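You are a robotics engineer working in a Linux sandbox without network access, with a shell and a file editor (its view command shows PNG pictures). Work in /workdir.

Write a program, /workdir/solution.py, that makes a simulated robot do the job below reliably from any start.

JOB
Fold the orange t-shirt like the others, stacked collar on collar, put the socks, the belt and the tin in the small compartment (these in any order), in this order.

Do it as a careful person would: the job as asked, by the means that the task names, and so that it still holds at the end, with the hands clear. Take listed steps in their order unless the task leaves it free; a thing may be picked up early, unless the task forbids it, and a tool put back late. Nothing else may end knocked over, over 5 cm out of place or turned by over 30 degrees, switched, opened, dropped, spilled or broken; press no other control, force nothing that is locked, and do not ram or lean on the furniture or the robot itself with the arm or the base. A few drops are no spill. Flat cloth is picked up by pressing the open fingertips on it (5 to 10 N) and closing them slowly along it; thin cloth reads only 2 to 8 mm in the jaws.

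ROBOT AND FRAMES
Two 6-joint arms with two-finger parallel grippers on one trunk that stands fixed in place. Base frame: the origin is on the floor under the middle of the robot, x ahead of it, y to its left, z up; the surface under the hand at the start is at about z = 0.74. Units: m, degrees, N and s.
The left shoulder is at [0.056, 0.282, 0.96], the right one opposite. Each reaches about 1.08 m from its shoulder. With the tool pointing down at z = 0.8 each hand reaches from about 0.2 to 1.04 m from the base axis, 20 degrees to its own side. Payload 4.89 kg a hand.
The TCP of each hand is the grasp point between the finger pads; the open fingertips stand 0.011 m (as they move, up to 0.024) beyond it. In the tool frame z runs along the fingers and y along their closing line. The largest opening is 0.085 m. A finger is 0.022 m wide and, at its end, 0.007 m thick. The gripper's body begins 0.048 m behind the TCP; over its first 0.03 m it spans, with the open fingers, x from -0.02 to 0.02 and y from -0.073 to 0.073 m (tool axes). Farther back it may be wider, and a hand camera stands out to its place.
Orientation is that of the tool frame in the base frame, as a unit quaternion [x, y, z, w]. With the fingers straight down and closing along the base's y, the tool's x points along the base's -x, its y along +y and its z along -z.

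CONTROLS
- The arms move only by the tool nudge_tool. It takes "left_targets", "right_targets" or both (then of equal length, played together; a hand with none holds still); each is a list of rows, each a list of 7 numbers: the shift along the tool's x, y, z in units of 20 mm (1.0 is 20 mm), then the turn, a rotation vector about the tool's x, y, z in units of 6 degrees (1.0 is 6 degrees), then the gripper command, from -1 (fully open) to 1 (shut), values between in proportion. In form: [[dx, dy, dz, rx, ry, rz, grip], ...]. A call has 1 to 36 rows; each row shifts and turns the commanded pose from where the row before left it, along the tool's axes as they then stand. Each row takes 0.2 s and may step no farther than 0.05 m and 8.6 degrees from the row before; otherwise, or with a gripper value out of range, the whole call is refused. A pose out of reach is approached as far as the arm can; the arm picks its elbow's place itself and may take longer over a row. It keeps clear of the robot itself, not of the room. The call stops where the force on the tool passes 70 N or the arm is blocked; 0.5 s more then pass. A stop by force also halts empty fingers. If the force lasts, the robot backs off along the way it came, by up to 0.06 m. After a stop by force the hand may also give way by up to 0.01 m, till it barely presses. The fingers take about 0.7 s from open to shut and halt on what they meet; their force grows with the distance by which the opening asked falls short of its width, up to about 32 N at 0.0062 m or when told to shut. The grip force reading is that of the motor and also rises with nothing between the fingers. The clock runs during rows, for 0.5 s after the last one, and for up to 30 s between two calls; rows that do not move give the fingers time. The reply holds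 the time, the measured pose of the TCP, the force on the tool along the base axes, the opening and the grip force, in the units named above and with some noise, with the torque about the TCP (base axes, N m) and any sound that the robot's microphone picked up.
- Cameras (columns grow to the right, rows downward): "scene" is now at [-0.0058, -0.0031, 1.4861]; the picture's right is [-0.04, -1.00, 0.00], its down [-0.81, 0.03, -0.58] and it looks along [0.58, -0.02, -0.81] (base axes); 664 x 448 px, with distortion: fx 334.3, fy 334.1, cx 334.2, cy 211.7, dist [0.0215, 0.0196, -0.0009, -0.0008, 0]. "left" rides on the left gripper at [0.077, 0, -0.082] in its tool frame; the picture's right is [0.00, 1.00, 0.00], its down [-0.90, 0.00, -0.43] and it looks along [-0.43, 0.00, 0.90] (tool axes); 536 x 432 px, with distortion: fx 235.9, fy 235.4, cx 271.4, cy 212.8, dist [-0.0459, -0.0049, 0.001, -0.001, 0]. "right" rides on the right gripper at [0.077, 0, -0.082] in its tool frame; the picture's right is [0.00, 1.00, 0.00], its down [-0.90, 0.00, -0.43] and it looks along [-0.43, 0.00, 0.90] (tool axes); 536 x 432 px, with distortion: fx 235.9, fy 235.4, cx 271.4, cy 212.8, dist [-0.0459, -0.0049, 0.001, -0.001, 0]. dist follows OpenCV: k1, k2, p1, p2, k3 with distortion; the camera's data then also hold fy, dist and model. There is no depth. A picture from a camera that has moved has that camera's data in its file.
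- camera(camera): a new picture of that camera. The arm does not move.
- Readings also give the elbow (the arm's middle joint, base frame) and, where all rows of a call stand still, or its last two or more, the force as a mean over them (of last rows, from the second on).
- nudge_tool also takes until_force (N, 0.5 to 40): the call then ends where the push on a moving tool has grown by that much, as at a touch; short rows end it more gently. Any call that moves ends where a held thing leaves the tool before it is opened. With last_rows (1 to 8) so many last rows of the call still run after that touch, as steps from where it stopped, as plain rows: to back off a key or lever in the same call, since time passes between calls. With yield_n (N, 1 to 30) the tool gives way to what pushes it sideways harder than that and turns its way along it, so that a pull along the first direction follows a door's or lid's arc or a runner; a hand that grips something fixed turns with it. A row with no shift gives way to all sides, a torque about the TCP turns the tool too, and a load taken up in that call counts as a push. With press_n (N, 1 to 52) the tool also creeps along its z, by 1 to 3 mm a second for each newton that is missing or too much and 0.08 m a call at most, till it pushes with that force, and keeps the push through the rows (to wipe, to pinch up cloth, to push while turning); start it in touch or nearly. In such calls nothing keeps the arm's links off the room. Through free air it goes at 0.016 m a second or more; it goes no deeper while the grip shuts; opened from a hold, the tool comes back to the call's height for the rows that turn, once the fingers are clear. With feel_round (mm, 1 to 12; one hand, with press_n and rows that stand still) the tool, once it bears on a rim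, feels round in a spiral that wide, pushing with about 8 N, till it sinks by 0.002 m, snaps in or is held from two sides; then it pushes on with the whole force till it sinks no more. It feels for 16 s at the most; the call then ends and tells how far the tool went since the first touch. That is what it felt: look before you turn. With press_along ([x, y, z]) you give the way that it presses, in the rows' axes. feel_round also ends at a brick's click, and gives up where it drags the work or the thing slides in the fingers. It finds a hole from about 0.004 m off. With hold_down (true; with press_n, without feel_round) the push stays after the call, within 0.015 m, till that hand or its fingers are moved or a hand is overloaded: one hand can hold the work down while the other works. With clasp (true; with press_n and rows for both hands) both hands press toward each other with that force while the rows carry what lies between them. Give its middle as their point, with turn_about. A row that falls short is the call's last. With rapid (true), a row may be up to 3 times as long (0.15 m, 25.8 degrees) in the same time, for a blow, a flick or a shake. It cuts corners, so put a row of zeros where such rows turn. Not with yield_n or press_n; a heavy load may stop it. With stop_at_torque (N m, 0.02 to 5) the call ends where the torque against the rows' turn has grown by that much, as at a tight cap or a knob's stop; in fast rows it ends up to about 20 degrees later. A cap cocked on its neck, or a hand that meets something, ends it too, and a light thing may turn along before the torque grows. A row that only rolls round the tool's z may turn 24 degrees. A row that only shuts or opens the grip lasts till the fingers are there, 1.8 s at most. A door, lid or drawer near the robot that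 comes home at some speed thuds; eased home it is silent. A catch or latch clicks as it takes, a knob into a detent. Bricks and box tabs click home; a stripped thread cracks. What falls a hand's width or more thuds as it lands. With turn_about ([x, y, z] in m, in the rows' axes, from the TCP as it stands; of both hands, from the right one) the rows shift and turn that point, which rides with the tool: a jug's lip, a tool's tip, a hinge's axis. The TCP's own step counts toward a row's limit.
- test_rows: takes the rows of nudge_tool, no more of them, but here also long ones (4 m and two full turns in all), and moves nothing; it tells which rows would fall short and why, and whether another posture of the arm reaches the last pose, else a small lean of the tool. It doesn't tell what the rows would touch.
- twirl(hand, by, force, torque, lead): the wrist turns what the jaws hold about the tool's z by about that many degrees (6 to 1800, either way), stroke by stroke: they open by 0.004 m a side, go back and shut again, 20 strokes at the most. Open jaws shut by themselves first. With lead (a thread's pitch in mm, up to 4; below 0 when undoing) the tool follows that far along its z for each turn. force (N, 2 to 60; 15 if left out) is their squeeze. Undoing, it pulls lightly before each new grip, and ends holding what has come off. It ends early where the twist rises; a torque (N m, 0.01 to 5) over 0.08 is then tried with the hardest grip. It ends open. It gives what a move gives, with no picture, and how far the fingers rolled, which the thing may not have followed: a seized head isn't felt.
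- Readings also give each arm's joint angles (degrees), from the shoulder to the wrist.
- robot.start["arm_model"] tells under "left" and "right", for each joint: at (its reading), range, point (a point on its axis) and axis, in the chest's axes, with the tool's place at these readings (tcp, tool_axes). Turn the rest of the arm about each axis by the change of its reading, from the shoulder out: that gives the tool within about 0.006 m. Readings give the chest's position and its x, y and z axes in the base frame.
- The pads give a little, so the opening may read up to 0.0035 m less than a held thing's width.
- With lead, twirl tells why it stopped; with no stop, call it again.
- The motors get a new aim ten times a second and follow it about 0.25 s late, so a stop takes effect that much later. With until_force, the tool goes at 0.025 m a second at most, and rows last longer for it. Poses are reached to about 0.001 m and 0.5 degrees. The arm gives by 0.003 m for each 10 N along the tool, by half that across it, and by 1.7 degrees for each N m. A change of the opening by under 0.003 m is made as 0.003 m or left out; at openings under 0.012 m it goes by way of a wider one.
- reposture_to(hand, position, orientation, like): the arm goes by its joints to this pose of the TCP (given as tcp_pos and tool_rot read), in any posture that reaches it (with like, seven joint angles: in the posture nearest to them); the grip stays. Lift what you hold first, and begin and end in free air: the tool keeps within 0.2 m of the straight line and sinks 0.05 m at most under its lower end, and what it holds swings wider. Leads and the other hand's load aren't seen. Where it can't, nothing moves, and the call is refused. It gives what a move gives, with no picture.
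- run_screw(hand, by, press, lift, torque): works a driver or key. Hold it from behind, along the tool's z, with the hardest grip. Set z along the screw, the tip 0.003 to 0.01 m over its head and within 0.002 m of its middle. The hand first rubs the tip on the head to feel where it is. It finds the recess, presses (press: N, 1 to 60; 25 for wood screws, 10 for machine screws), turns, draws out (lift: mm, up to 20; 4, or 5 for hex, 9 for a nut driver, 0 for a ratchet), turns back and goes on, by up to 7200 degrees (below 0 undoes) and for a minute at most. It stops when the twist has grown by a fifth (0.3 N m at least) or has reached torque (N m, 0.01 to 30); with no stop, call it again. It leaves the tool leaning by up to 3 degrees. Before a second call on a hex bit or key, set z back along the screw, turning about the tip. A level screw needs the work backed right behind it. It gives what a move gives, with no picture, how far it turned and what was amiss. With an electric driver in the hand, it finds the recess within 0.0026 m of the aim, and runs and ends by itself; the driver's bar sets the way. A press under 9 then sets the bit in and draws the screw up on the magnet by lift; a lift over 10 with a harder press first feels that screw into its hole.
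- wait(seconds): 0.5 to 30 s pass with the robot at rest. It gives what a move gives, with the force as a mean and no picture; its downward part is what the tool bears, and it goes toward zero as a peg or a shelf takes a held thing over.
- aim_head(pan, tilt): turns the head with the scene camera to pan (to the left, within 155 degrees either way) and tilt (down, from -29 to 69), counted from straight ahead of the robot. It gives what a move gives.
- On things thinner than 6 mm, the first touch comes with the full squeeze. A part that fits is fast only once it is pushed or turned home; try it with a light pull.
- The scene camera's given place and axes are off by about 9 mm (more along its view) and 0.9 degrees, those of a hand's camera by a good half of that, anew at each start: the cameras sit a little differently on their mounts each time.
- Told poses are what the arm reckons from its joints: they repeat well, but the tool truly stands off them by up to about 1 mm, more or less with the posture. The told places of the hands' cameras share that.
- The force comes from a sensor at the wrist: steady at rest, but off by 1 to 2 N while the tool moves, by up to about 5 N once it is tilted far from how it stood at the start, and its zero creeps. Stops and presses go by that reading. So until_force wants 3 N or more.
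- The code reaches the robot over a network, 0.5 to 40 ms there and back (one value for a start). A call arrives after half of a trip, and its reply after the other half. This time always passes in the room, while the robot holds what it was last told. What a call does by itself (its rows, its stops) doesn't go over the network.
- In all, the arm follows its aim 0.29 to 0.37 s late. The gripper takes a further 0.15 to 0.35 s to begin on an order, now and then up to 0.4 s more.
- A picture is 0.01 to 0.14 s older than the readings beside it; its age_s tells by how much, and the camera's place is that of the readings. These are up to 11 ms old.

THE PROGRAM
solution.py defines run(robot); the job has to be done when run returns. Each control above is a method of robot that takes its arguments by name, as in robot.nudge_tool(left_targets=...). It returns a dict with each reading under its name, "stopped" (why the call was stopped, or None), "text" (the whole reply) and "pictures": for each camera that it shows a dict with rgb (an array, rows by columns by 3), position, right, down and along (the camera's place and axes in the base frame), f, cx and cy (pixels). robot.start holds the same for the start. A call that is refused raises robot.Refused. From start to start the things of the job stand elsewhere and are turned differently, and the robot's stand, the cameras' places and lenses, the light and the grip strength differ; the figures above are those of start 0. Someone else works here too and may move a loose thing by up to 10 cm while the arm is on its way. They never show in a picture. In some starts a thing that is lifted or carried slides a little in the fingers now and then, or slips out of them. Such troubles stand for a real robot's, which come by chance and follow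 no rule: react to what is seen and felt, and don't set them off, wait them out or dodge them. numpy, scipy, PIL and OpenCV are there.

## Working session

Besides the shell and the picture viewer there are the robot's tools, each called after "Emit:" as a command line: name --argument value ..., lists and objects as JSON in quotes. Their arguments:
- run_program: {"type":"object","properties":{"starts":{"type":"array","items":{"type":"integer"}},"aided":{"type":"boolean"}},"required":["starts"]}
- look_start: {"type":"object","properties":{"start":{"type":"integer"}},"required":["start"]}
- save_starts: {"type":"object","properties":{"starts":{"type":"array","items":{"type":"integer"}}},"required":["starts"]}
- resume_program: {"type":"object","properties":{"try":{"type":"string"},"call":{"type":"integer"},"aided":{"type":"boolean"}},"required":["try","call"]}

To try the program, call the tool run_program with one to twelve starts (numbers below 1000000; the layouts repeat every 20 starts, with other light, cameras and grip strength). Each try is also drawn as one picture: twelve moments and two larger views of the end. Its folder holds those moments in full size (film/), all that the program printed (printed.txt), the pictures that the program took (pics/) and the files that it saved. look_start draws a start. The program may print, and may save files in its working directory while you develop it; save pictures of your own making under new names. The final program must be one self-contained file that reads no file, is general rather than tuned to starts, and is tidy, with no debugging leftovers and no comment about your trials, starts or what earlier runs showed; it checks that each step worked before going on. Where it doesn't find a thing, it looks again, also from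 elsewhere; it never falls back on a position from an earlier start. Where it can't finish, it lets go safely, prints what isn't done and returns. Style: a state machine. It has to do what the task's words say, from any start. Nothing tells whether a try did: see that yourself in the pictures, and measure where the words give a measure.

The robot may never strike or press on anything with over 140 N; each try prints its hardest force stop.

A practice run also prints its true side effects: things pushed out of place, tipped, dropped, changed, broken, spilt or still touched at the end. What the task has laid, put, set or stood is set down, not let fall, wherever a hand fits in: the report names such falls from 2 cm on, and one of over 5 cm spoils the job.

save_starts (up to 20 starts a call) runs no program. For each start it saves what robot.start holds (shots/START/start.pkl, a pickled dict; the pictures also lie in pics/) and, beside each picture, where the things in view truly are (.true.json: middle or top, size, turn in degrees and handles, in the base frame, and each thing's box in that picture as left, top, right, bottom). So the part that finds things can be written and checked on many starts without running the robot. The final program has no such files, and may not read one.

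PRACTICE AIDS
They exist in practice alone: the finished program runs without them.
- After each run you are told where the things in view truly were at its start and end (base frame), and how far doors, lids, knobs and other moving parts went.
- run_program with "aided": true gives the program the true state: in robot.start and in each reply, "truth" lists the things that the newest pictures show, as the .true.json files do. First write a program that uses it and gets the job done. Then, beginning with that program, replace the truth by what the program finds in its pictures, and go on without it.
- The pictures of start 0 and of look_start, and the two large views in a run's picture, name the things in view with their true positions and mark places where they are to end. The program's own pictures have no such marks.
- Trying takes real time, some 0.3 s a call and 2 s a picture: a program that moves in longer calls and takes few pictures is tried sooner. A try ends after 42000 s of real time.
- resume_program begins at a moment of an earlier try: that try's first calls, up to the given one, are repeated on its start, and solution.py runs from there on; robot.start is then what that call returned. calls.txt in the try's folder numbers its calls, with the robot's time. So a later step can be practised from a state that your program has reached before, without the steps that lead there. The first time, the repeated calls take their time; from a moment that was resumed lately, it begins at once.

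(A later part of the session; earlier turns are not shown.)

```bash
mkdir -p /workdir/dev && cd /workdir/dev && cat > base.py <<'EOF'
import numpy as np, cv2, time, pickle, json
from scipy.spatial.transform import Rotation, Slerp

TABLE = 0.74
DOWN = np.diag([-1.0, 1.0, -1.0])
HANDS = ("left", "right")

def rot(axis, deg):
    a = np.asarray({"x": (1,0,0), "y": (0,1,0), "z": (0,0,1)}[axis] if isinstance(axis, str) else axis, float)
    return Rotation.from_rotvec(a / np.linalg.norm(a) * np.radians(deg)).as_matrix()

def down(yaw=0.0):
    return rot("z", yaw) @ DOWN

def grip_for(width):
    return float(np.clip(1 - 2 * width / 0.085, -1, 1))

class Cam:
    def __init__(s, pic):
        s.rgb = pic.get("rgb")
        s.p = np.array(pic["position"], float)
        s.R = np.array([pic["right"], pic["down"], pic["along"]], float)
        s.K = np.array([[pic["f"], 0, pic["cx"]], [0, pic.get("fy", pic["f"]), pic["cy"]], [0, 0, 1.0]])
        s.d = np.array(pic.get("dist", np.zeros(5)), float)
    def project(s, P):
        P = np.asarray(P, float); c = (P.reshape(-1, 3) - s.p) @ s.R.T
        x, y = c[:, 0] / c[:, 2], c[:, 1] / c[:, 2]
        r2 = x * x + y * y; k1, k2, p1, p2, k3 = s.d
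        g = 1 + r2 * (k1 + r2 * (k2 + r2 * k3))
        u = x * g + 2 * p1 * x * y + p2 * (r2 + 2 * x * x); v = y * g + p1 * (r2 + 2 * y * y) + 2 * p2 * x * y
        uv = np.stack([u * s.K[0, 0] + s.K[0, 2], v * s.K[1, 1] + s.K[1, 2]], 1)
        uv[(c[:, 2] < 0.01) | (r2 > 2.6)] = -1e4
        return uv.reshape(P.shape[:-1] + (2,))
    def rays(s, uv):
        n = cv2.undistortPoints(np.asarray(uv, float).reshape(-1, 1, 2), s.K, s.d).reshape(-1, 2)
        return np.c_[n, np.ones(len(n))] @ s.R
    def on_plane(s, uv, z):
        r = s.rays(uv)
        return s.p + r * ((z - s.p[2]) / r[:, 2:3])

class Bot:
    def __init__(s, robot):
        s.robot = robot; s.n = 0; s.t0 = time.time()
        s.take(robot.start)
        s.grip = {h: (1.0 if s.width(h) < 0.012 else grip_for(s.width(h))) for h in HANDS}
    def take(s, r):
        s.r = r
        return r
    def pos(s, h): return np.array(s.r[h + "_tcp_pos"], float)
    def R(s, h): return Rotation.from_quat(s.r[h + "_tool_rot"]).as_matrix()
    def width(s, h): return s.r[h + "_grip_width"]
    def force(s, h): return np.array(s.r[h + "_wrist_force"], float)
    def log(s, tag):
        print(f"[{s.n:3d} t={s.r['time_s']:.1f} real={time.time()-s.t0:.0f}] {tag} stop={s.r.get('stopped')}", *[f"| {h[0]} {np.round(s.pos(h),3)} F{np.round(s.force(h),1)} w={s.width(h)*1000:.1f}" for h in HANDS], flush=True)
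    def call(s, name, **kw):
        r = getattr(s.robot, name)(**kw); s.n += 1
        if "left_tcp_pos" in r: s.take(r)
        return r
    def shot(s, cam):
        return Cam(s.call("camera", camera=cam)["pictures"][cam])
    def rows(s, h, poses):
        p0, R0 = s.pos(h), s.R(h); out = []
        for p, R, g in poses:
            out.append([*(R0.T @ (p - p0) / 0.02), *(Rotation.from_matrix(R0.T @ R).as_rotvec(degrees=True) / 6), g])
            p0, R0 = p, R
        return [[float(v) for v in r] for r in out]
    def play(s, poses, tag="", **kw):
        n = len(next(iter(poses.values())))
        for i in range(0, n, 36):
            s.call("nudge_tool", **{h + "_targets": s.rows(h, q[i:i + 36]) for h, q in poses.items()}, **kw)
            for h, q in poses.items(): s.grip[h] = q[i:i + 36][-1][2]
            s.log(tag)
            if s.r.get("stopped"): break
        return s.r
    def path(s, ways, step=0.045, turn=8.0, hold=0):
        """ways: {hand: [(p, R or None, grip or None), ...]}, equal lengths"""
        cur = {h: (s.pos(h), s.R(h), s.grip[h]) for h in ways}; out = {h: [] for h in ways}
        for k in range(len(next(iter(ways.values())))):
            nxt = {}; n = 1
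            for h in ways:
                w = list(ways[h][k]) + [None] * 3
                nxt[h] = tuple(c if v is None else (np.array(v, float) if j < 2 else float(v)) for j, (c, v) in enumerate(zip(cur[h], w)))
                a = np.degrees(Rotation.from_matrix(cur[h][1].T @ nxt[h][1]).magnitude())
                n = max(n, int(np.ceil(np.linalg.norm(nxt[h][0] - cur[h][0]) / step)), int(np.ceil(a / turn)))
            for h in ways:
                rv = Rotation.from_matrix(cur[h][1].T @ nxt[h][1]).as_rotvec()
                for i in range(1, n + 1):
                    t = i / n
                    out[h].append((cur[h][0] * (1 - t) + nxt[h][0] * t, cur[h][1] @ Rotation.from_rotvec(rv * t).as_matrix(), cur[h][2] * (1 - t) + nxt[h][2] * t))
            cur = nxt
        for h in ways: out[h] += [out[h][-1]] * hold
        return out
    def go(s, ways, step=0.045, turn=8.0, hold=0, tag="go", **kw):
        return s.play(s.path(ways, step, turn, hold), tag, **kw)
    def jaws(s, grips, n=1, hold=0, **kw):
        return s.play({h: [(s.pos(h), s.R(h), s.grip[h] + (g - s.grip[h]) * (i + 1) / n) for i in range(n)] + [(s.pos(h), s.R(h), g)] * hold for h, g in grips.items()}, "jaws", **kw)
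    def truth(s, name="orange t-shirt"):
        t = s.r.get("truth")
        if t is None: return None
        t = t["things"] if isinstance(t, dict) else t
        return next((x for x in t if x["name"] == name), None)
EOF
cat > mk.sh <<'EOF'
#!/bin/bash
cat "$@" > /workdir/solution.py && python3 -m py_compile /workdir/solution.py && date
EOF
chmod +x mk.sh
cat > e1.py <<'EOF'

def run(robot):
    import os
    print(os.getcwd(), os.listdir('.'))
    b = Bot(robot)
    print(robot.start.get("truth"))
    t = b.truth(); c = np.array(t["centre"])
    b.go({"right": [([c[0]-0.04, c[1], 0.95], down(0))], "left": [([0.36, 0.35, 0.92], down(0))]})
    print(b.r["text"]); print(b.r.keys(), b.r["pictures"].keys())
    b.shot("right"); b.log("pic"); b.shot("left"); b.log("pic")
    b.go({"right": [([c[0], c[1], 0.79], down(0))]})
    b.jaws({"right": 1})
    b.go({"right": [([c[0]+0.05, c[1], 1.0], down(0))], "left": [([0.5, 0.45, 1.1], down(0))]})
    b.shot("scene"); print(b.truth())
    b.go({"right": [([c[0]+0.1, c[1], 1.35], down(0))]})
    b.call("aim_head", pan=-5, tilt=38); b.log("aim")
    b.shot("scene"); print(b.truth())
    b.call("wait", seconds=2); b.log("wait")
    print(b.r["text"])
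EOF
./mk.sh base.py e1.py
```

```text
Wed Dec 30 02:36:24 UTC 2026
```

Emit:
run_program --starts '[0]' --aided true

```text
start 0: the program ran to its end; ended at 14 s after 11 calls; force stops 0; side effects: gift tee is still touched; picture: runs/002_start0/film.png
truly, at the start (base frame, m): orange t-shirt middle [0.434, -0.057, 0.774], its own corners (two of the hem, then the upper outer ends) [[0.354, -0.064, 0.742], [0.426, -0.053, 0.741], [0.483, -0.154, 0.741], [0.379, 0.019, 0.741]], the middle of its top edge [0.521, -0.08, 0.748], 19% lying open; socks middle [0.668, 0.226, 0.759], turned -63.0 degrees; small compartment top [0.546, 0.36, 0.744], turned -83.0 degrees; belt middle [0.702, 0.16, 0.756], turned -63.0 degrees; tin middle [0.735, 0.094, 0.754], turned -63.0 degrees; pressing basket middle [0.685, -0.382, 0.79], turned 19.0 degrees; folded t-shirt middle [0.374, 0.34, 0.775], turned -83.0 degrees; gift box middle [0.411, 0.345, 0.758], turned -83.0 degrees; extras tray middle [0.702, 0.16, 0.744], turned -63.0 degrees; folded t-shirt middle [0.377, 0.345, 0.754], turned -84.0 degrees
truly, at the end (base frame, m): orange t-shirt middle [0.534, -0.06, 1.299], its own corners (two of the hem, then the upper outer ends) [[0.453, -0.094, 1.239], [0.515, -0.076, 1.278], [0.579, -0.129, 1.253], [0.491, -0.02, 1.142]], the middle of its top edge [0.628, -0.068, 1.263], 14% lying open; socks middle [0.668, 0.226, 0.759], turned -63.0 degrees; small compartment top [0.546, 0.36, 0.744], turned -83.0 degrees; belt middle [0.702, 0.16, 0.756], turned -63.0 degrees; tin middle [0.735, 0.094, 0.754], turned -63.0 degrees; folded t-shirt middle [0.374, 0.34, 0.775], turned -83.0 degrees; gift box middle [0.411, 0.345, 0.758], turned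 -83.0 degrees; folded t-shirt middle [0.377, 0.345, 0.754], turned -84.0 degrees
] w=85.1 | r [ 0.394 -0.057  0.949] F[ 0.2  0.1 -0.4] w=85.1
[  3 t=2.3 real=12] pic stop=None | l [0.36 0.35 0.92] F[0.7 0.  0.3] w=85.1 | r [ 0.394 -0.057  0.949] F[ 0.2  0.1 -0.4] w=85.1
[  4 t=3.7 real=35] go stop=None | l [0.359 0.35  0.92 ] F[-0.3  0.   0.2] w=85.1 | r [ 0.433 -0.056  0.79 ] F[ 0.3 -0.2 -0.1] w=85.1
[  5 t=6.5 real=154] jaws stop=None | l [0.359 0.35  0.92 ] F[-0.2  0.4  0.4] w=85.1 | r [ 0.433 -0.057  0.79 ] F[0.8 0.2 1.3] w=13.6
[  6 t=8.4 real=235] go stop=None | l [0.5   0.45  1.101] F[-0.2  0.1 -0.1] w=85.1 | r [ 0.485 -0.056  1.   ] F[ 0.3  0.3 -1.6] w=13.6
{'name': 'orange t-shirt', 'centre': [0.487, -0.059, 0.95], 'corners': [[0.542, -0.137, 0.909], [0.578, -0.043, 0.945], [0.383, -0.027, 0.859], [0.405, -0.111, 0.921]], 'top_z': 1.042, 'own_corners': [[0.405, -0.092, 0.89], [0.467, -0.076, 0.928], [0.531, -0.13, 0.904], [0.441, -0.018, 0.793]], 'lies_open': 0.14, 'neck': [0.581, -0.068, 0.914]}
[  8 t=10.8 real=339] go stop=None | l [0.5  0.45 1.1 ] F[ 0.4  0.5 -0.3] w=85.1 | r [ 0.533 -0.056  1.35 ] F[ 0.7 -0.1 -1.5] w=13.6
[  9 t=11.9 real=386] aim stop=None | l [0.5  0.45 1.1 ] F[0.3 0.1 0.2] w=85.1 | r [ 0.532 -0.056  1.35 ] F[ 0.5 -0.3 -1.6] w=13.6
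{'name': 'orange t-shirt', 'centre': [0.534, -0.06, 1.299], 'corners': [[0.59, -0.136, 1.259], [0.625, -0.043, 1.296], [0.432, -0.031, 1.207], [0.454, -0.112, 1.27]], 'top_z': 1.392, 'own_corners': [[0.453, -0.094, 1.239], [0.515, -0.076, 1.278], [0.579, -0.129, 1.253], [0.491, -0.02, 1.142]], 'lies_open': 0.14, 'neck': [0.628, -0.068, 1.263]}
[ 11 t=14.5 real=491] wait stop=None | l [0.5  0.45 1.1 ] F[0.3 0.2 0.1] w=85.1 | r [ 0.532 -0.056  1.35 ] F[ 0.6 -0.4 -1.7] w=13.6
time_s: 14.5
left_tcp_pos: [0.5003, 0.4496, 1.0998]
left_tool_rot: [-0.001, 1.0, 0.0, 0.0]
left_wrist_force: [0.3, 0.2, 0.1]
left_mean force: [0.17, 0.36, 0.09]
left_torque: [-0.03, 0.05, -0.02]
left_grip_width: 0.0851
left_gripper_force: 0.0
left_joint angles: [-21.6, -9.5, 0.0, 104.9, 95.5, 90.0, -21.4]
left_elbow: [-0.003, 0.3879, 1.3789]
right_tcp_pos: [0.5325, -0.0559, 1.35]
right_tool_rot: [-0.002, 1.0, -0.003, 0.0]
right_wrist_force: [0.6, -0.4, -1.7]
right_mean force: [0.56, -0.41, -1.52]
right_torque: [0.05, 0.09, 0.03]
right_grip_width: 0.0136
right_gripper_force: 29.8
right_joint angles: [24.8, 24.7, 0.0, 26.4, 50.9, 90.4, 24.6]
right_elbow: [0.2178, -0.3389, 1.3461]
chest position: [0.0, 0.0002, 0.9601]
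chest axes: [[1.0, 0.0, 0.0], [0.0, 1.0, 0.0], [0.0, 0.0, 1.0]]
head pan, tilt: [-4.9, 37.9]
```

```bash
cd /workdir; ls -R runs; head -c 3000 runs/002_start0/printed.txt; cat runs/002_start0/calls.txt | cut -c1-300
```

```text
runs:
002_start0

runs/002_start0:
calls.txt
film
film.png
pics
printed.txt
solution.py

runs/002_start0/film:
00_0s.png
01_0s.png
02_7s.png
03_7s.png
04_7s.png
05_8s.png
06_8s.png
07_12s.png
08_12s.png
09_12s.png
10_14s.png
11_14s.png

runs/002_start0/pics:
000_left.json
000_left.png
000_right.json
000_right.png
000_scene.json
000_scene.png
002_right.json
002_right.png
003_left.json
003_left.png
008_scene.json
008_scene.png
011_scene.json
011_scene.png
/workdir/runs/002_start0 ['.link', 'solution.py', 'printed.txt', 'pics']
[{'name': 'orange t-shirt', 'centre': [0.434, -0.057, 0.774], 'corners': [[0.484, -0.171, 0.751], [0.529, -0.115, 0.776], [0.364, 0.042, 0.744], [0.335, -0.002, 0.746]], 'top_z': 0.857, 'own_corners': [[0.354, -0.064, 0.742], [0.426, -0.053, 0.741], [0.483, -0.154, 0.741], [0.379, 0.019, 0.741]], 'lies_open': 0.19, 'neck': [0.521, -0.08, 0.748]}, {'name': 'socks', 'centre': [0.668, 0.226, 0.759], 'size': [0.036, 0.056, 0.03], 'yaw': -63.0, 'tilt': 0, 'foot_top_z': [0.744, 0.774]}, {'name': 'small compartment', 'top': [0.546, 0.36, 0.744], 'size': [0.23, 0.07], 'yaw': -83.0}, {'name': 'belt', 'centre': [0.702, 0.16, 0.756], 'size': [0.044, 0.046, 0.025], 'yaw': -63.0, 'tilt': 0, 'foot_top_z': [0.744, 0.769]}, {'name': 'tin', 'centre': [0.735, 0.094, 0.754], 'size': [0.038, 0.037, 0.02], 'yaw': -63.0, 'tilt': 0, 'foot_top_z': [0.744, 0.764]}, {'name': 'pressing basket', 'centre': [0.685, -0.382, 0.79], 'size': [0.296, 0.236, 0.1], 'yaw': 19.0, 'tilt': 0, 'foot_top_z': [0.74, 0.84]}, {'name': 'folded t-shirt', 'centre': [0.374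, 0.34, 0.775], 'size': [0.189, 0.229, 0.021], 'yaw': -83.0, 'tilt': 0, 'foot_top_z': [0.765, 0.786]}, {'name': 'gift box', 'centre': [0.411, 0.345, 0.758], 'size': [0.24, 0.35, 0.036], 'yaw': -83.0, 'tilt': 0, 'foot_top_z': [0.74, 0.776]}, {'name': 'extras tray', 'centre': [0.702, 0.16, 0.744], 'size': [0.22, 0.08, 0.008], 'yaw': -63.0, 'tilt': 0, 'foot_top_z': [0.74, 0.748]}, {'name': 'folded t-shirt', 'centre': [0.377, 0.345, 0.754], 'size': [0.189, 0.229, 0.021], 'yaw': -84.0, 'tilt': 0, 'foot_top_z': [0.742, 0.766]}]
[  1 t=2.3 real=9] go stop=None | l [0.36 0.35 0.92] F[0.7 0.  0.3] w=85.1 | r [ 0.394 -0.057  0.949] F[ 0.2  0.1 -0.4] w=85.1
time_s: 2.3
left_tcp_pos: [0.3596, 0.3499, 0.9203]
left_tool_rot: [-0.001, 1.0, -0.001, 0.001]
left_wrist_force: [0.7, 0.0, 0.3]
left_torque: [0.02, 0.13, 0.02]
left_grip_width: 0.0851
left_gripper_force: 0.0
left_joint angles: [-12.8, -23.2, 0.0, 141.9, 118.8, 89.9, -12.7]
left_elbow: [-0.102, 0.3761, 1.3509]
right_tcp_pos: [0.3938, -0.0568, 0.9494]
right_tool_rot: [0.001, 1.0, -0.001, 0.001]
right_wrist_force: [0.2, 0.1, -0.4]
right_torque: [0.01, 0.01, 0.0]
right_grip_width: 0.0851
right_gripper_force: 0.0
right_joint angles: [31.8, 4.5, 0.0, 114.9, 119.4, 90.2, 31.8]
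right_elbow: [0.085, -0.3961, 1.384]
left joints allow a turn about the tool's z of: [160.0, -180.0]
right joints allow a turn about the tool's z of: [140.0, -200.0]
chest position: [0.0, 0.0002, 0.9601]
chest axes: [[1.0, 0.0, 0.0], [0.0, 1.0, 0.0], [0.0, 0.0, 1.0]]
head pan, tilt: [-2.2, 54.3]
dict_keys(['stopped', 'text', 'time_s', 'left_tcp_pos', 'left_tool_rot', 'left_wrist_force', 'left_torque', 'left_grip_width', 'left_gripper_force', 'left_joint angles', 'left_elbow', 'right_tcp_pos', 'right_tool_rot', 'right_wrist_force', 'right_torque', 'right_grip_width', 'right_gripper_force', 'right_joint angles', 'right_elbow', "left joints allow a t1 2.3 s nudge_tool
2 2.3 s camera
3 2.3 s camera
4 3.7 s nudge_tool
5 6.5 s nudge_tool
6 8.4 s nudge_tool
7 8.4 s camera
8 10.8 s nudge_tool
9 11.9 s aim_head
10 12.0 s camera
11 14.5 s wait
```

View /workdir/runs/002_start0/film.png

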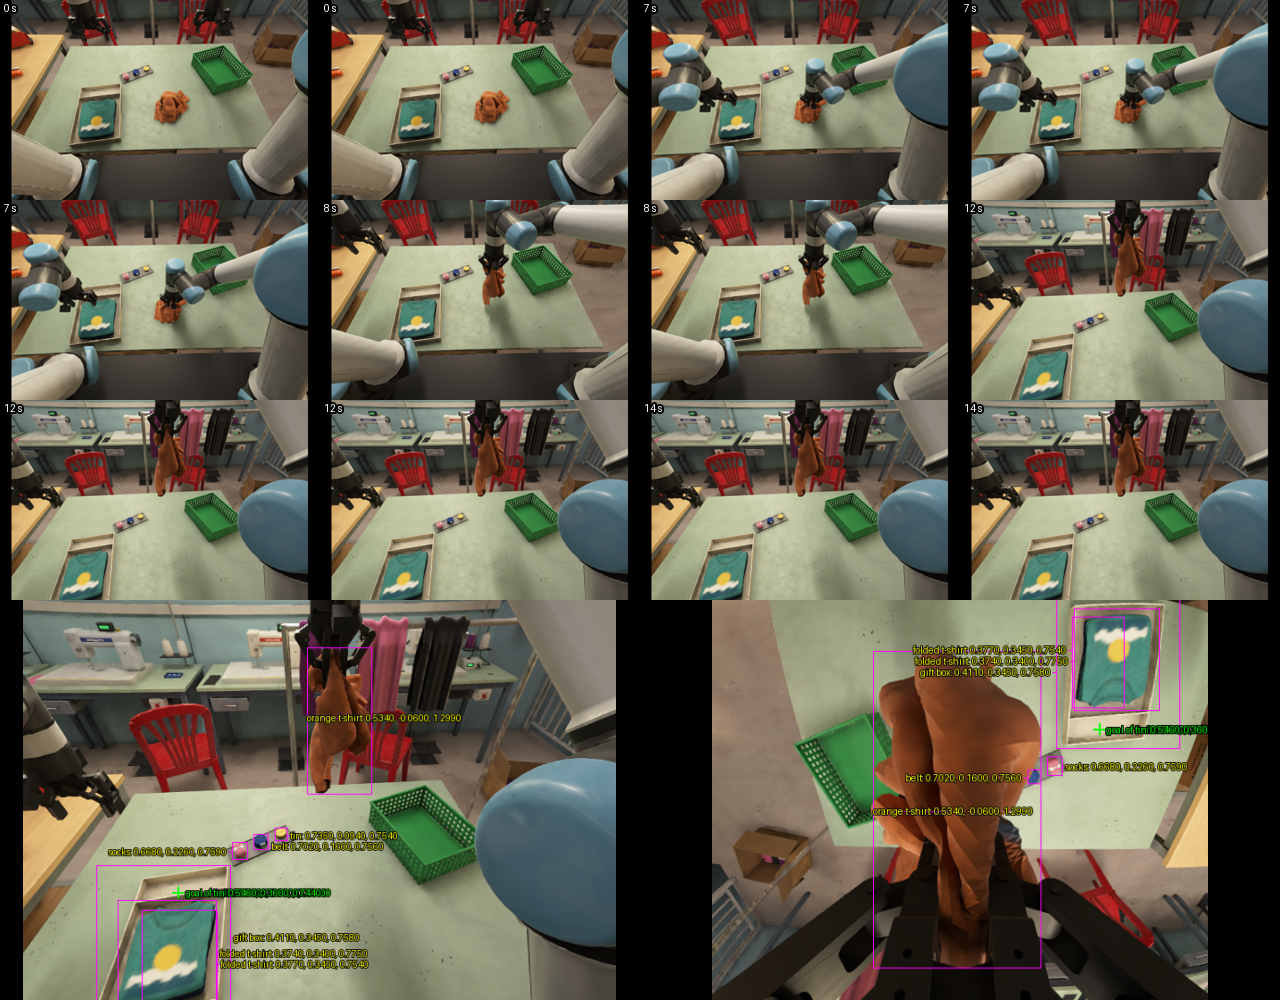

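```bash
cd /workdir/runs/002_start0; python3 -c "
import cv2,numpy as np
a=cv2.imread('pics/002_right.png'); b=cv2.imread('pics/003_left.png')
cv2.imwrite('/tmp/a.png',cv2.resize(np.hstack([a,b]),None,fx=1.6,fy=1.6,interpolation=cv2.INTER_CUBIC))
a=cv2.imread('pics/011_scene.png')[0:260,220:480]
cv2.imwrite('/tmp/b.png',cv2.resize(a,None,fx=3,fy=3,interpolation=cv2.INTER_CUBIC))
"; grep -o "right_joint angles', 'right_elbow'.*" printed.txt
```

```text
right_joint angles', 'right_elbow', "left joints allow a turn about the tool's z of", "right joints allow a turn about the tool's z of", 'chest position', 'chest axes', 'head pan, tilt', 'truth', 'pictures']) dict_keys([])
```

View /tmp/a.png

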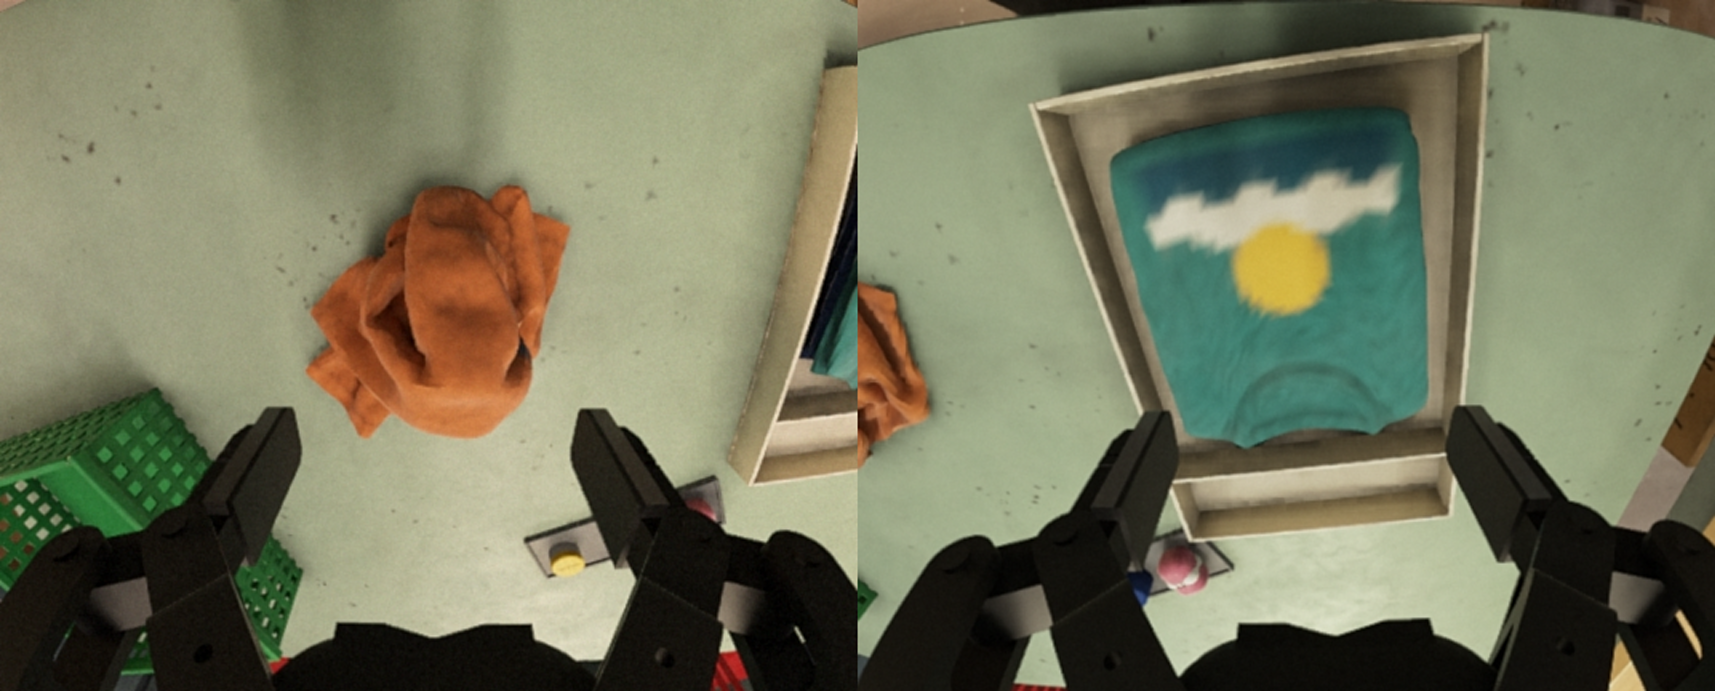

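View /tmp/b.png

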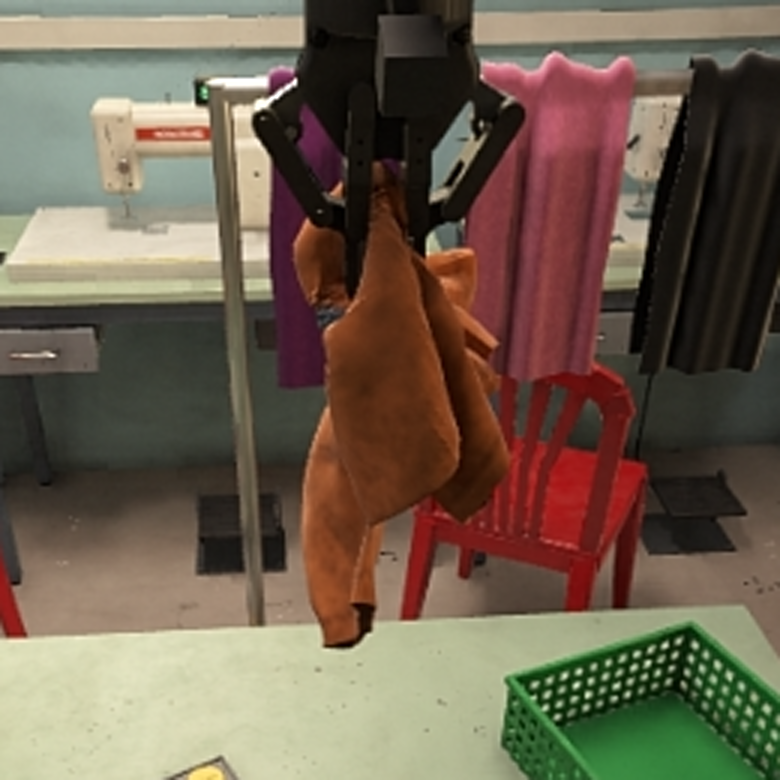

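```bash
cd /workdir/dev && cat > e2.py <<'EOF'

def reach(w):
    s = (0.037 - (0.0425 - w / 2)) / 0.0575
    return 0.011 + 0.0575 * (np.sqrt(1 - s * s) - np.cos(np.radians(40)))

def near_yaw(a, ref=0.0):
    return (a - ref + 90) % 180 - 90 + ref

def run(robot):
    import os
    st = int(os.getcwd().split("start")[-1])
    radial = st in (0, 9, 8)
    b = Bot(robot)
    t = b.truth(); c = np.array(t["centre"])[:2]
    S = sorted([np.array(p[:2]) for p in t["own_corners"][2:]], key=lambda p: -p[1])
    W = 0.036
    ways = {}
    for h, p in zip(HANDS, S):
        u = (p - c) / np.linalg.norm(p - c)
        a = np.degrees(np.arctan2(u[1], u[0]))
        q = p - u * (0.010 if radial else 0.012)
        yaw = near_yaw(a - 90) if radial else near_yaw(a, -60 if h == "left" else 60)
        print(h, p, q, yaw)
        ways[h] = [([*q, 0.90], down(yaw), grip_for(W)), ([*q, TABLE + reach(W) + 0.008],)]
    b.go(ways, tag="above")
    b.shot("left"); b.shot("right")
    b.go({h: [(b.pos(h) - [0, 0, 0.008],)] for h in HANDS}, step=0.004, hold=2, tag="press", press_n=7)
    b.jaws({h: 1 for h in HANDS}, n=5, press_n=7)
    b.shot("left"); b.shot("right")
    L, Rr = b.pos("left"), b.pos("right")
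    x = c[0] + 0.06; y = c[1]
    yl, yr = (0, 0) if radial else (-90, 90)
    b.go({"left": [(L + [0, 0, 0.05],), ([x, y + 0.17, 1.22], down(yl))], "right": [(Rr + [0, 0, 0.05],), ([x, y - 0.17, 1.22], down(yr))]}, tag="lift")
    b.call("aim_head", pan=float(np.degrees(np.arctan2(y, x))), tilt=45)
    b.shot("scene"); print(b.truth())
    b.go({"left": [([x, y + 0.30, 1.22],)], "right": [([x, y - 0.30, 1.22],)]}, step=0.005, tag="stretch", until_force=4)
    b.shot("scene"); print(b.truth())
EOF
./mk.sh base.py e2.py
```

```text
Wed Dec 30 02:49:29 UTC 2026
```

Emit:
run_program --starts '[0,3,9,14]' --aided true

```text
start 0: the program ran to its end; ended at 15 s after 12 calls; force stops 0; side effects: gift tee is still touched; picture: runs/003_start0/film.png
truly, at the start (base frame, m): orange t-shirt middle [0.434, -0.057, 0.774], its own corners (two of the hem, then the upper outer ends) [[0.354, -0.064, 0.742], [0.426, -0.053, 0.741], [0.483, -0.154, 0.741], [0.379, 0.019, 0.741]], the middle of its top edge [0.521, -0.08, 0.748], 19% lying open; socks middle [0.668, 0.226, 0.759], turned -63.0 degrees; small compartment top [0.546, 0.36, 0.744], turned -83.0 degrees; belt middle [0.702, 0.16, 0.756], turned -63.0 degrees; tin middle [0.735, 0.094, 0.754], turned -63.0 degrees; pressing basket middle [0.685, -0.382, 0.79], turned 19.0 degrees; folded t-shirt middle [0.374, 0.34, 0.775], turned -83.0 degrees; gift box middle [0.411, 0.345, 0.758], turned -83.0 degrees; extras tray middle [0.702, 0.16, 0.744], turned -63.0 degrees; folded t-shirt middle [0.377, 0.345, 0.754], turned -84.0 degrees
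truly, at the end (base frame, m): orange t-shirt middle [0.488, -0.018, 1.116], its own corners (two of the hem, then the upper outer ends) [[0.467, 0.137, 0.937], [0.484, -0.16, 0.924], [0.492, -0.26, 1.192], [0.492, 0.154, 1.13]], the middle of its top edge [0.497, -0.032, 1.11], 18% lying open; socks middle [0.668, 0.226, 0.759], turned -63.0 degrees; small compartment top [0.546, 0.36, 0.744], turned -83.0 degrees; tin middle [0.735, 0.094, 0.754], turned -63.0 degrees
left [0.379 0.019] [0.38486269 0.01089883] 35.89266568774559
right [ 0.483 -0.154] [ 0.47849109 -0.14507421] 26.80083494695458
[  1 t=3.0 real=37] above stop=None | l [0.384 0.011 0.771] F[-0.3 -0.4  1.6] w=36.1 | r [ 0.478 -0.145  0.77 ] F[ 0.  -0.3 -0.1] w=35.7
[  4 t=4.7 real=195] press stop=None | l [0.385 0.01  0.768] F[-0.5  0.4  8.7] w=36.3 | r [ 0.479 -0.145  0.765] F[-1.1  0.7  7. ] w=36.1
[  5 t=8.3 real=569] jaws stop=None | l [0.385 0.01  0.769] F[ 1.  -0.8  7.5] w=3.7 | r [ 0.479 -0.145  0.766] F[1.  0.1 6.4] w=2.8
[  8 t=11.6 real=722] lift stop=None | l [0.496 0.112 1.218] F[-0.3 -0.1 -0.6] w=3.7 | r [ 0.495 -0.226  1.218] F[ 0.6  0.3 -0.7] w=2.8
{'name': 'orange t-shirt', 'centre': [0.491, -0.021, 1.092], 'corners': [[0.481, -0.227, 1.193], [0.524, -0.221, 1.181], [0.532, 0.148, 1.15], [0.465, 0.15, 0.938]], 'top_z': 1.208, 'own_corners': [[0.475, 0.148, 0.939], [0.494, -0.145, 0.891], [0.493, -0.226, 1.192], [0.487, 0.123, 1.133]], 'lies_open': 0.21, 'neck': [0.502, -0.026, 1.073]}
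[ 11 t=15.1 real=813] stretch stop=stopped in row 9 (right hand): the force on the tool changed by as much as was asked; the commanded pose now lies on the row's line, as far along as the tool got | l [0.494 0.146 1.218] F[-0.3 -3.4 -0.1] w=3.7 | r [ 0.494 -0.26   1.218] F[ 0.4  3.7 -0.9] w=2.8
{'name': 'orange t-shirt', 'centre': [0.488, -0.018, 1.116], 'corners': [[0.481, -0.261, 1.193], [0.51, -0.26, 1.188], [0.531, 0.17, 1.143], [0.452, 0.169, 1.185]], 'top_z': 1.209, 'own_corners': [[0.466, 0.138, 0.937], [0.484, -0.159, 0.923], [0.492, -0.26, 1.192], [0.492, 0.155, 1.13]], 'lies_open': 0.18, 'neck': [0.496, -0.032, 1.109]}

start 3: the program ran to its end; ended at 21 s after 12 calls; force stops 0; side effects: gift tee is still touched; picture: runs/003_start3/film.png
truly, at the start (base frame, m): orange t-shirt middle [0.434, -0.057, 0.774], its own corners (two of the hem, then the upper outer ends) [[0.354, -0.064, 0.742], [0.426, -0.053, 0.741], [0.483, -0.154, 0.741], [0.379, 0.019, 0.741]], the middle of its top edge [0.521, -0.08, 0.748], 19% lying open; socks middle [0.683, 0.214, 0.759], turned 84.0 degrees; small compartment top [0.559, 0.38, 0.744], turned -81.0 degrees; belt middle [0.69, 0.288, 0.756], turned 84.0 degrees; tin middle [0.698, 0.361, 0.754], turned 84.0 degrees; folded t-shirt middle [0.388, 0.353, 0.775], turned -81.0 degrees; gift box middle [0.425, 0.36, 0.758], turned -81.0 degrees; extras tray middle [0.69, 0.288, 0.744], turned 84.0 degrees; folded t-shirt middle [0.391, 0.36, 0.754], turned -82.0 degrees; pressing basket middle [0.728, -0.361, 0.79], turned -12.0 degrees
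truly, at the end (base frame, m): orange t-shirt middle [0.491, -0.028, 1.12], its own corners (two of the hem, then the upper outer ends) [[0.481, 0.11, 0.93], [0.483, -0.178, 0.943], [0.495, -0.283, 1.191], [0.501, 0.161, 1.178]], the middle of its top edge [0.496, -0.042, 1.105], 13% lying open; socks middle [0.683, 0.214, 0.759], turned 84.0 degrees; small compartment top [0.559, 0.38, 0.744], turned -81.0 degrees; belt middle [0.69, 0.288, 0.756], turned 84.0 degrees; tin middle [0.698, 0.361, 0.754], turned 84.0 degrees
left [0.379 0.019] [0.38603522 0.0092786 ] -54.10733431225441
right [ 0.483 -0.154] [ 0.47758931 -0.14328905] 116.80083494695458
[  1 t=4.3 real=26] above stop=None | l [0.385 0.009 0.773] F[ 0.1 -0.3  0.5] w=36.0 | r [ 0.478 -0.144  0.772] F[-0.1 -0.1  0.6] w=35.5
[  4 t=5.9 real=145] press stop=None | l [0.386 0.009 0.768] F[-0.8  0.4  7. ] w=36.0 | r [ 0.479 -0.143  0.767] F[0.6 0.3 9.2] w=36.4
[  5 t=13.7 real=757] jaws stop=None | l [0.386 0.009 0.77 ] F[-0.4 -1.2  7.6] w=7.9 | r [ 0.478 -0.143  0.768] F[ 1.3 -0.5  5.6] w=2.9
[  8 t=16.8 real=846] lift stop=None | l [0.497 0.111 1.217] F[ 0.2 -0.4 -0.8] w=7.2 | r [ 0.495 -0.228  1.218] F[ 0.2  0.3 -0.5] w=2.9
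{'name': 'orange t-shirt', 'centre': [0.494, -0.033, 1.097], 'corners': [[0.488, -0.25, 1.197], [0.522, -0.232, 1.188], [0.513, 0.146, 1.171], [0.47, 0.124, 0.934]], 'top_z': 1.211, 'own_corners': [[0.479, 0.124, 0.924], [0.5, -0.169, 0.919], [0.495, -0.245, 1.191], [0.503, 0.124, 1.18]], 'lies_open': 0.18, 'neck': [0.531, -0.053, 1.079]}
[ 11 t=20.6 real=927] stretch stop=stopped in row 11 (right hand): the force on the tool changed by as much as was asked; the commanded pose now lies on the row's line, as far along as the tool got | l [0.495 0.151 1.218] F[-0.1 -3.8 -0.2] w=7.2 | r [ 0.496 -0.267  1.218] F[0.5 3.4 0. ] w=2.9
{'name': 'orange t-shirt', 'centre': [0.491, -0.028, 1.12], 'corners': [[0.493, -0.291, 1.203], [0.501, -0.289, 1.204], [0.512, 0.181, 1.166], [0.476, 0.169, 1.168]], 'top_z': 1.22, 'own_corners': [[0.481, 0.11, 0.93], [0.483, -0.177, 0.943], [0.495, -0.283, 1.191], [0.501, 0.161, 1.178]], 'lies_open': 0.13, 'neck': [0.496, -0.042, 1.105]}

start 9: the program ran to its end; ended at 19 s after 12 calls; force stops 0; side effects: gift tee is still touched; picture: runs/003_start9/film.png
truly, at the start (base frame, m): orange t-shirt middle [0.426, -0.024, 0.774], its own corners (two of the hem, then the upper outer ends) [[0.506, -0.016, 0.742], [0.434, -0.028, 0.741], [0.377, 0.073, 0.741], [0.481, -0.1, 0.741]], the middle of its top edge [0.339, 0.0, 0.748], 20% lying open; socks middle [0.673, 0.376, 0.759], turned -91.0 degrees; small compartment top [0.547, 0.284, 0.744], turned -87.0 degrees; belt middle [0.672, 0.302, 0.756], turned -91.0 degrees; tin middle [0.671, 0.228, 0.754], turned -91.0 degrees; pressing basket middle [0.675, -0.31, 0.79], turned -26.0 degrees; folded t-shirt middle [0.374, 0.275, 0.775], turned -87.0 degrees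; extras tray middle [0.672, 0.302, 0.744], turned -91.0 degrees; gift box middle [0.412, 0.278, 0.758], turned -87.0 degrees; folded t-shirt middle [0.378, 0.278, 0.754], turned -88.0 degrees
truly, at the end (base frame, m): orange t-shirt middle [0.486, -0.056, 1.11], its own corners (two of the hem, then the upper outer ends) [[0.504, -0.207, 0.918], [0.493, 0.094, 0.919], [0.485, 0.177, 1.188], [0.487, -0.225, 1.191]], the middle of its top edge [0.476, -0.05, 1.106], 17% lying open; socks middle [0.673, 0.376, 0.759], turned -91.0 degrees; small compartment top [0.547, 0.284, 0.744], turned -87.0 degrees; belt middle [0.672, 0.302, 0.756], turned -91.0 degrees; tin middle [0.671, 0.228, 0.754], turned -91.0 degrees
left [0.377 0.073] [0.38150891 0.06407421] 26.80083494695458
right [ 0.481 -0.1  ] [ 0.47513731 -0.09189883] 35.89266568774559
[  1 t=3.2 real=39] above stop=None | l [0.381 0.064 0.771] F[ 0.  -0.4  0.5] w=36.1 | r [ 0.475 -0.092  0.771] F[-0.4 -0.2  0.9] w=36.4
[  4 t=4.8 real=210] press stop=None | l [0.382 0.064 0.765] F[-1.  -0.4  6.5] w=36.1 | r [ 0.476 -0.092  0.768] F[-1.5 -0.8  8.5] w=36.7
[  5 t=12.2 real=794] jaws stop=None | l [0.382 0.064 0.766] F[1.  0.3 6. ] w=3.6 | r [ 0.475 -0.091  0.77 ] F[0.1 1.6 6.9] w=7.3
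[  8 t=15.3 real=926] lift stop=None | l [0.488 0.148 1.218] F[ 0.2 -0.3 -0.2] w=3.1 | r [ 0.488 -0.193  1.217] F[ 0.3  0.3 -1. ] w=6.4
{'name': 'orange t-shirt', 'centre': [0.488, -0.056, 1.091], 'corners': [[0.516, -0.228, 0.923], [0.503, 0.147, 1.193], [0.459, 0.153, 1.177], [0.423, -0.193, 1.151]], 'top_z': 1.208, 'own_corners': [[0.506, -0.226, 0.924], [0.492, 0.078, 0.89], [0.486, 0.148, 1.188], [0.488, -0.195, 1.19]], 'lies_open': 0.19, 'neck': [0.471, -0.054, 1.076]}
[ 11 t=18.6 real=1018] stretch stop=stopped in row 8 (left hand): the force on the tool changed by as much as was asked; the commanded pose now lies on the row's line, as far along as the tool got | l [0.487 0.176 1.217] F[-0.4 -2.6 -0.3] w=3.1 | r [ 0.487 -0.223  1.219] F[ 0.1  2.8 -0.5] w=6.7
{'name': 'orange t-shirt', 'centre': [0.486, -0.056, 1.11], 'corners': [[0.44, -0.232, 1.178], [0.518, -0.255, 1.174], [0.493, 0.185, 1.184], [0.469, 0.184, 1.192]], 'top_z': 1.209, 'own_corners': [[0.505, -0.207, 0.918], [0.493, 0.094, 0.919], [0.485, 0.177, 1.188], [0.487, -0.225, 1.191]], 'lies_open': 0.17, 'neck': [0.475, -0.05, 1.106]}

start 14: the program ran to its end; ended at 21 s after 12 calls; force stops 0; side effects: gift tee is still touched; picture: runs/003_start14/film.png
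truly, at the start (base frame, m): orange t-shirt middle [0.476, -0.074, 0.774], its own corners (two of the hem, then the upper outer ends) [[0.556, -0.066, 0.742], [0.484, -0.078, 0.741], [0.427, 0.023, 0.741], [0.531, -0.15, 0.741]], the middle of its top edge [0.388, -0.05, 0.748], 20% lying open; socks middle [0.726, 0.346, 0.759], turned -81.0 degrees; small compartment top [0.6, 0.328, 0.744], turned -94.0 degrees; belt middle [0.738, 0.273, 0.756], turned -81.0 degrees; tin middle [0.749, 0.2, 0.754], turned -81.0 degrees; folded t-shirt middle [0.427, 0.34, 0.775], turned -94.0 degrees; gift box middle [0.465, 0.338, 0.758], turned -94.0 degrees; folded t-shirt middle [0.429, 0.337, 0.754], turned -95.0 degrees; pressing basket middle [0.749, -0.396, 0.79], turned -18.0 degrees; extras tray middle [0.737, 0.273, 0.744], turned -81.0 degrees
truly, at the end (base frame, m): orange t-shirt middle [0.533, 0.221, 0.983], its own corners (two of the hem, then the upper outer ends) [[0.582, 0.368, 0.813], [0.6, 0.189, 0.909], [0.536, 0.149, 1.198], [0.523, 0.291, 0.795]], the middle of its top edge [0.535, 0.257, 1.043], 17% lying open; tin middle [0.749, 0.2, 0.754], turned -81.0 degrees
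left [0.427 0.023] [0.43241069 0.01228905] -63.19916505304542
right [ 0.531 -0.15 ] [ 0.52396478 -0.1402786 ] 125.89266568774562
[  1 t=4.6 real=43] above stop=None | l [0.433 0.013 0.77 ] F[0.6 0.7 0. ] w=36.0 | r [ 0.524 -0.14   0.771] F[ 0.4 -0.4  1.2] w=36.0
[  4 t=6.3 real=211] press stop=None | l [0.433 0.012 0.766] F[-1.1  0.6  8.3] w=36.3 | r [ 0.524 -0.14   0.769] F[ 0.2 -1.3  6.8] w=36.0
[  5 t=14.3 real=765] jaws stop=None | l [0.433 0.013 0.768] F[-0.9 -0.5  7.5] w=3.3 | r [ 0.524 -0.14   0.771] F[-0.2 -0.4  7.1] w=7.2
[  8 t=17.5 real=854] lift stop=None | l [0.536 0.098 1.217] F[-0.4 -0.4  0.2] w=3.3 | r [ 0.536 -0.244  1.217] F[-0.5 -0.2 -0.5] w=6.9
{'name': 'orange t-shirt', 'centre': [0.539, -0.1, 1.095], 'corners': [[0.519, -0.275, 1.166], [0.55, -0.269, 1.165], [0.537, 0.124, 1.196], [0.513, 0.107, 1.177]], 'top_z': 1.21, 'own_corners': [[0.557, -0.253, 0.921], [0.539, 0.04, 0.919], [0.536, 0.111, 1.197], [0.53, -0.255, 1.169]], 'lies_open': 0.17, 'neck': [0.518, -0.083, 1.072]}
[ 11 t=21.2 real=930] stretch stop=stopped in row 10 (right hand): the force on the tool changed by as much as was asked; the commanded pose now lies on the row's line, as far along as the tool got | l [0.536 0.136 1.217] F[-0.6  0.3 -1.2] w=3.3 | r [ 0.536 -0.283  1.218] F[-0.1 -0.3  0.2] w=0.0
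{'name': 'orange t-shirt', 'centre': [0.533, 0.219, 0.983], 'corners': [[0.517, 0.105, 1.177], [0.623, 0.203, 0.922], [0.573, 0.36, 0.805], [0.502, 0.314, 0.873]], 'top_z': 1.21, 'own_corners': [[0.573, 0.36, 0.805], [0.615, 0.196, 0.919], [0.536, 0.149, 1.198], [0.524, 0.28, 0.793]], 'lies_open': 0.17, 'neck': [0.529, 0.257, 1.043]}
```

```bash
cd /workdir; ls -l --time-style=full-iso runs/003*/film.png runs/003*/solution.py; python3 -c "
import cv2,numpy as np,glob
ims=[]
for s in (0,3,9,14):
    f=sorted(glob.glob(f'runs/003_start{s}/pics/*_scene.png'))
    print(f)
    ims.append(cv2.imread(f[-1] if s!=14 else f[-2]))
cv2.imwrite('/tmp/a.png',cv2.resize(np.vstack([np.hstack(ims[:2]),np.hstack(ims[2:])]),None,fx=1.3,fy=1.3,interpolation=cv2.INTER_CUBIC))
ims=[]
for s in (0,3,9,14):
    f=sorted(glob.glob(f'runs/003_start{s}/pics/*_left.png')+glob.glob(f'runs/003_start{s}/pics/*_right.png'))[2:]
    ims.append(np.hstack([cv2.imread(x)[60:,60:-60] for x in f]))
cv2.imwrite('/tmp/b.png',np.vstack(ims))
"
```

```text
-rw-r--r-- 1 agent agent 1161342 1970-01-01 00:00:00.000000000 +0000 runs/003_start0/film.png
-rw-r--r-- 1 agent agent    6751 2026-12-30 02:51:08.648777821 +0000 runs/003_start0/solution.py
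-rw-r--r-- 1 agent agent 1037671 1970-01-01 00:00:00.000000000 +0000 runs/003_start14/film.png
-rw-r--r-- 1 agent agent    6751 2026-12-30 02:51:08.580385551 +0000 runs/003_start14/solution.py
-rw-r--r-- 1 agent agent 1073678 1970-01-01 00:00:00.000000000 +0000 runs/003_start3/film.png
-rw-r--r-- 1 agent agent    6751 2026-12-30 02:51:04.379118053 +0000 runs/003_start3/solution.py
-rw-r--r-- 1 agent agent 1157854 1970-01-01 00:00:00.000000000 +0000 runs/003_start9/film.png
-rw-r--r-- 1 agent agent    6751 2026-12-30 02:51:07.086737537 +0000 runs/003_start9/solution.py
['runs/003_start0/pics/000_scene.png', 'runs/003_start0/pics/011_scene.png', 'runs/003_start0/pics/013_scene.png']
['runs/003_start3/pics/000_scene.png', 'runs/003_start3/pics/012_scene.png', 'runs/003_start3/pics/014_scene.png']
['runs/003_start9/pics/000_scene.png', 'runs/003_start9/pics/011_scene.png', 'runs/003_start9/pics/013_scene.png']
['runs/003_start14/pics/000_scene.png', 'runs/003_start14/pics/012_scene.png', 'runs/003_start14/pics/014_scene.png']
```

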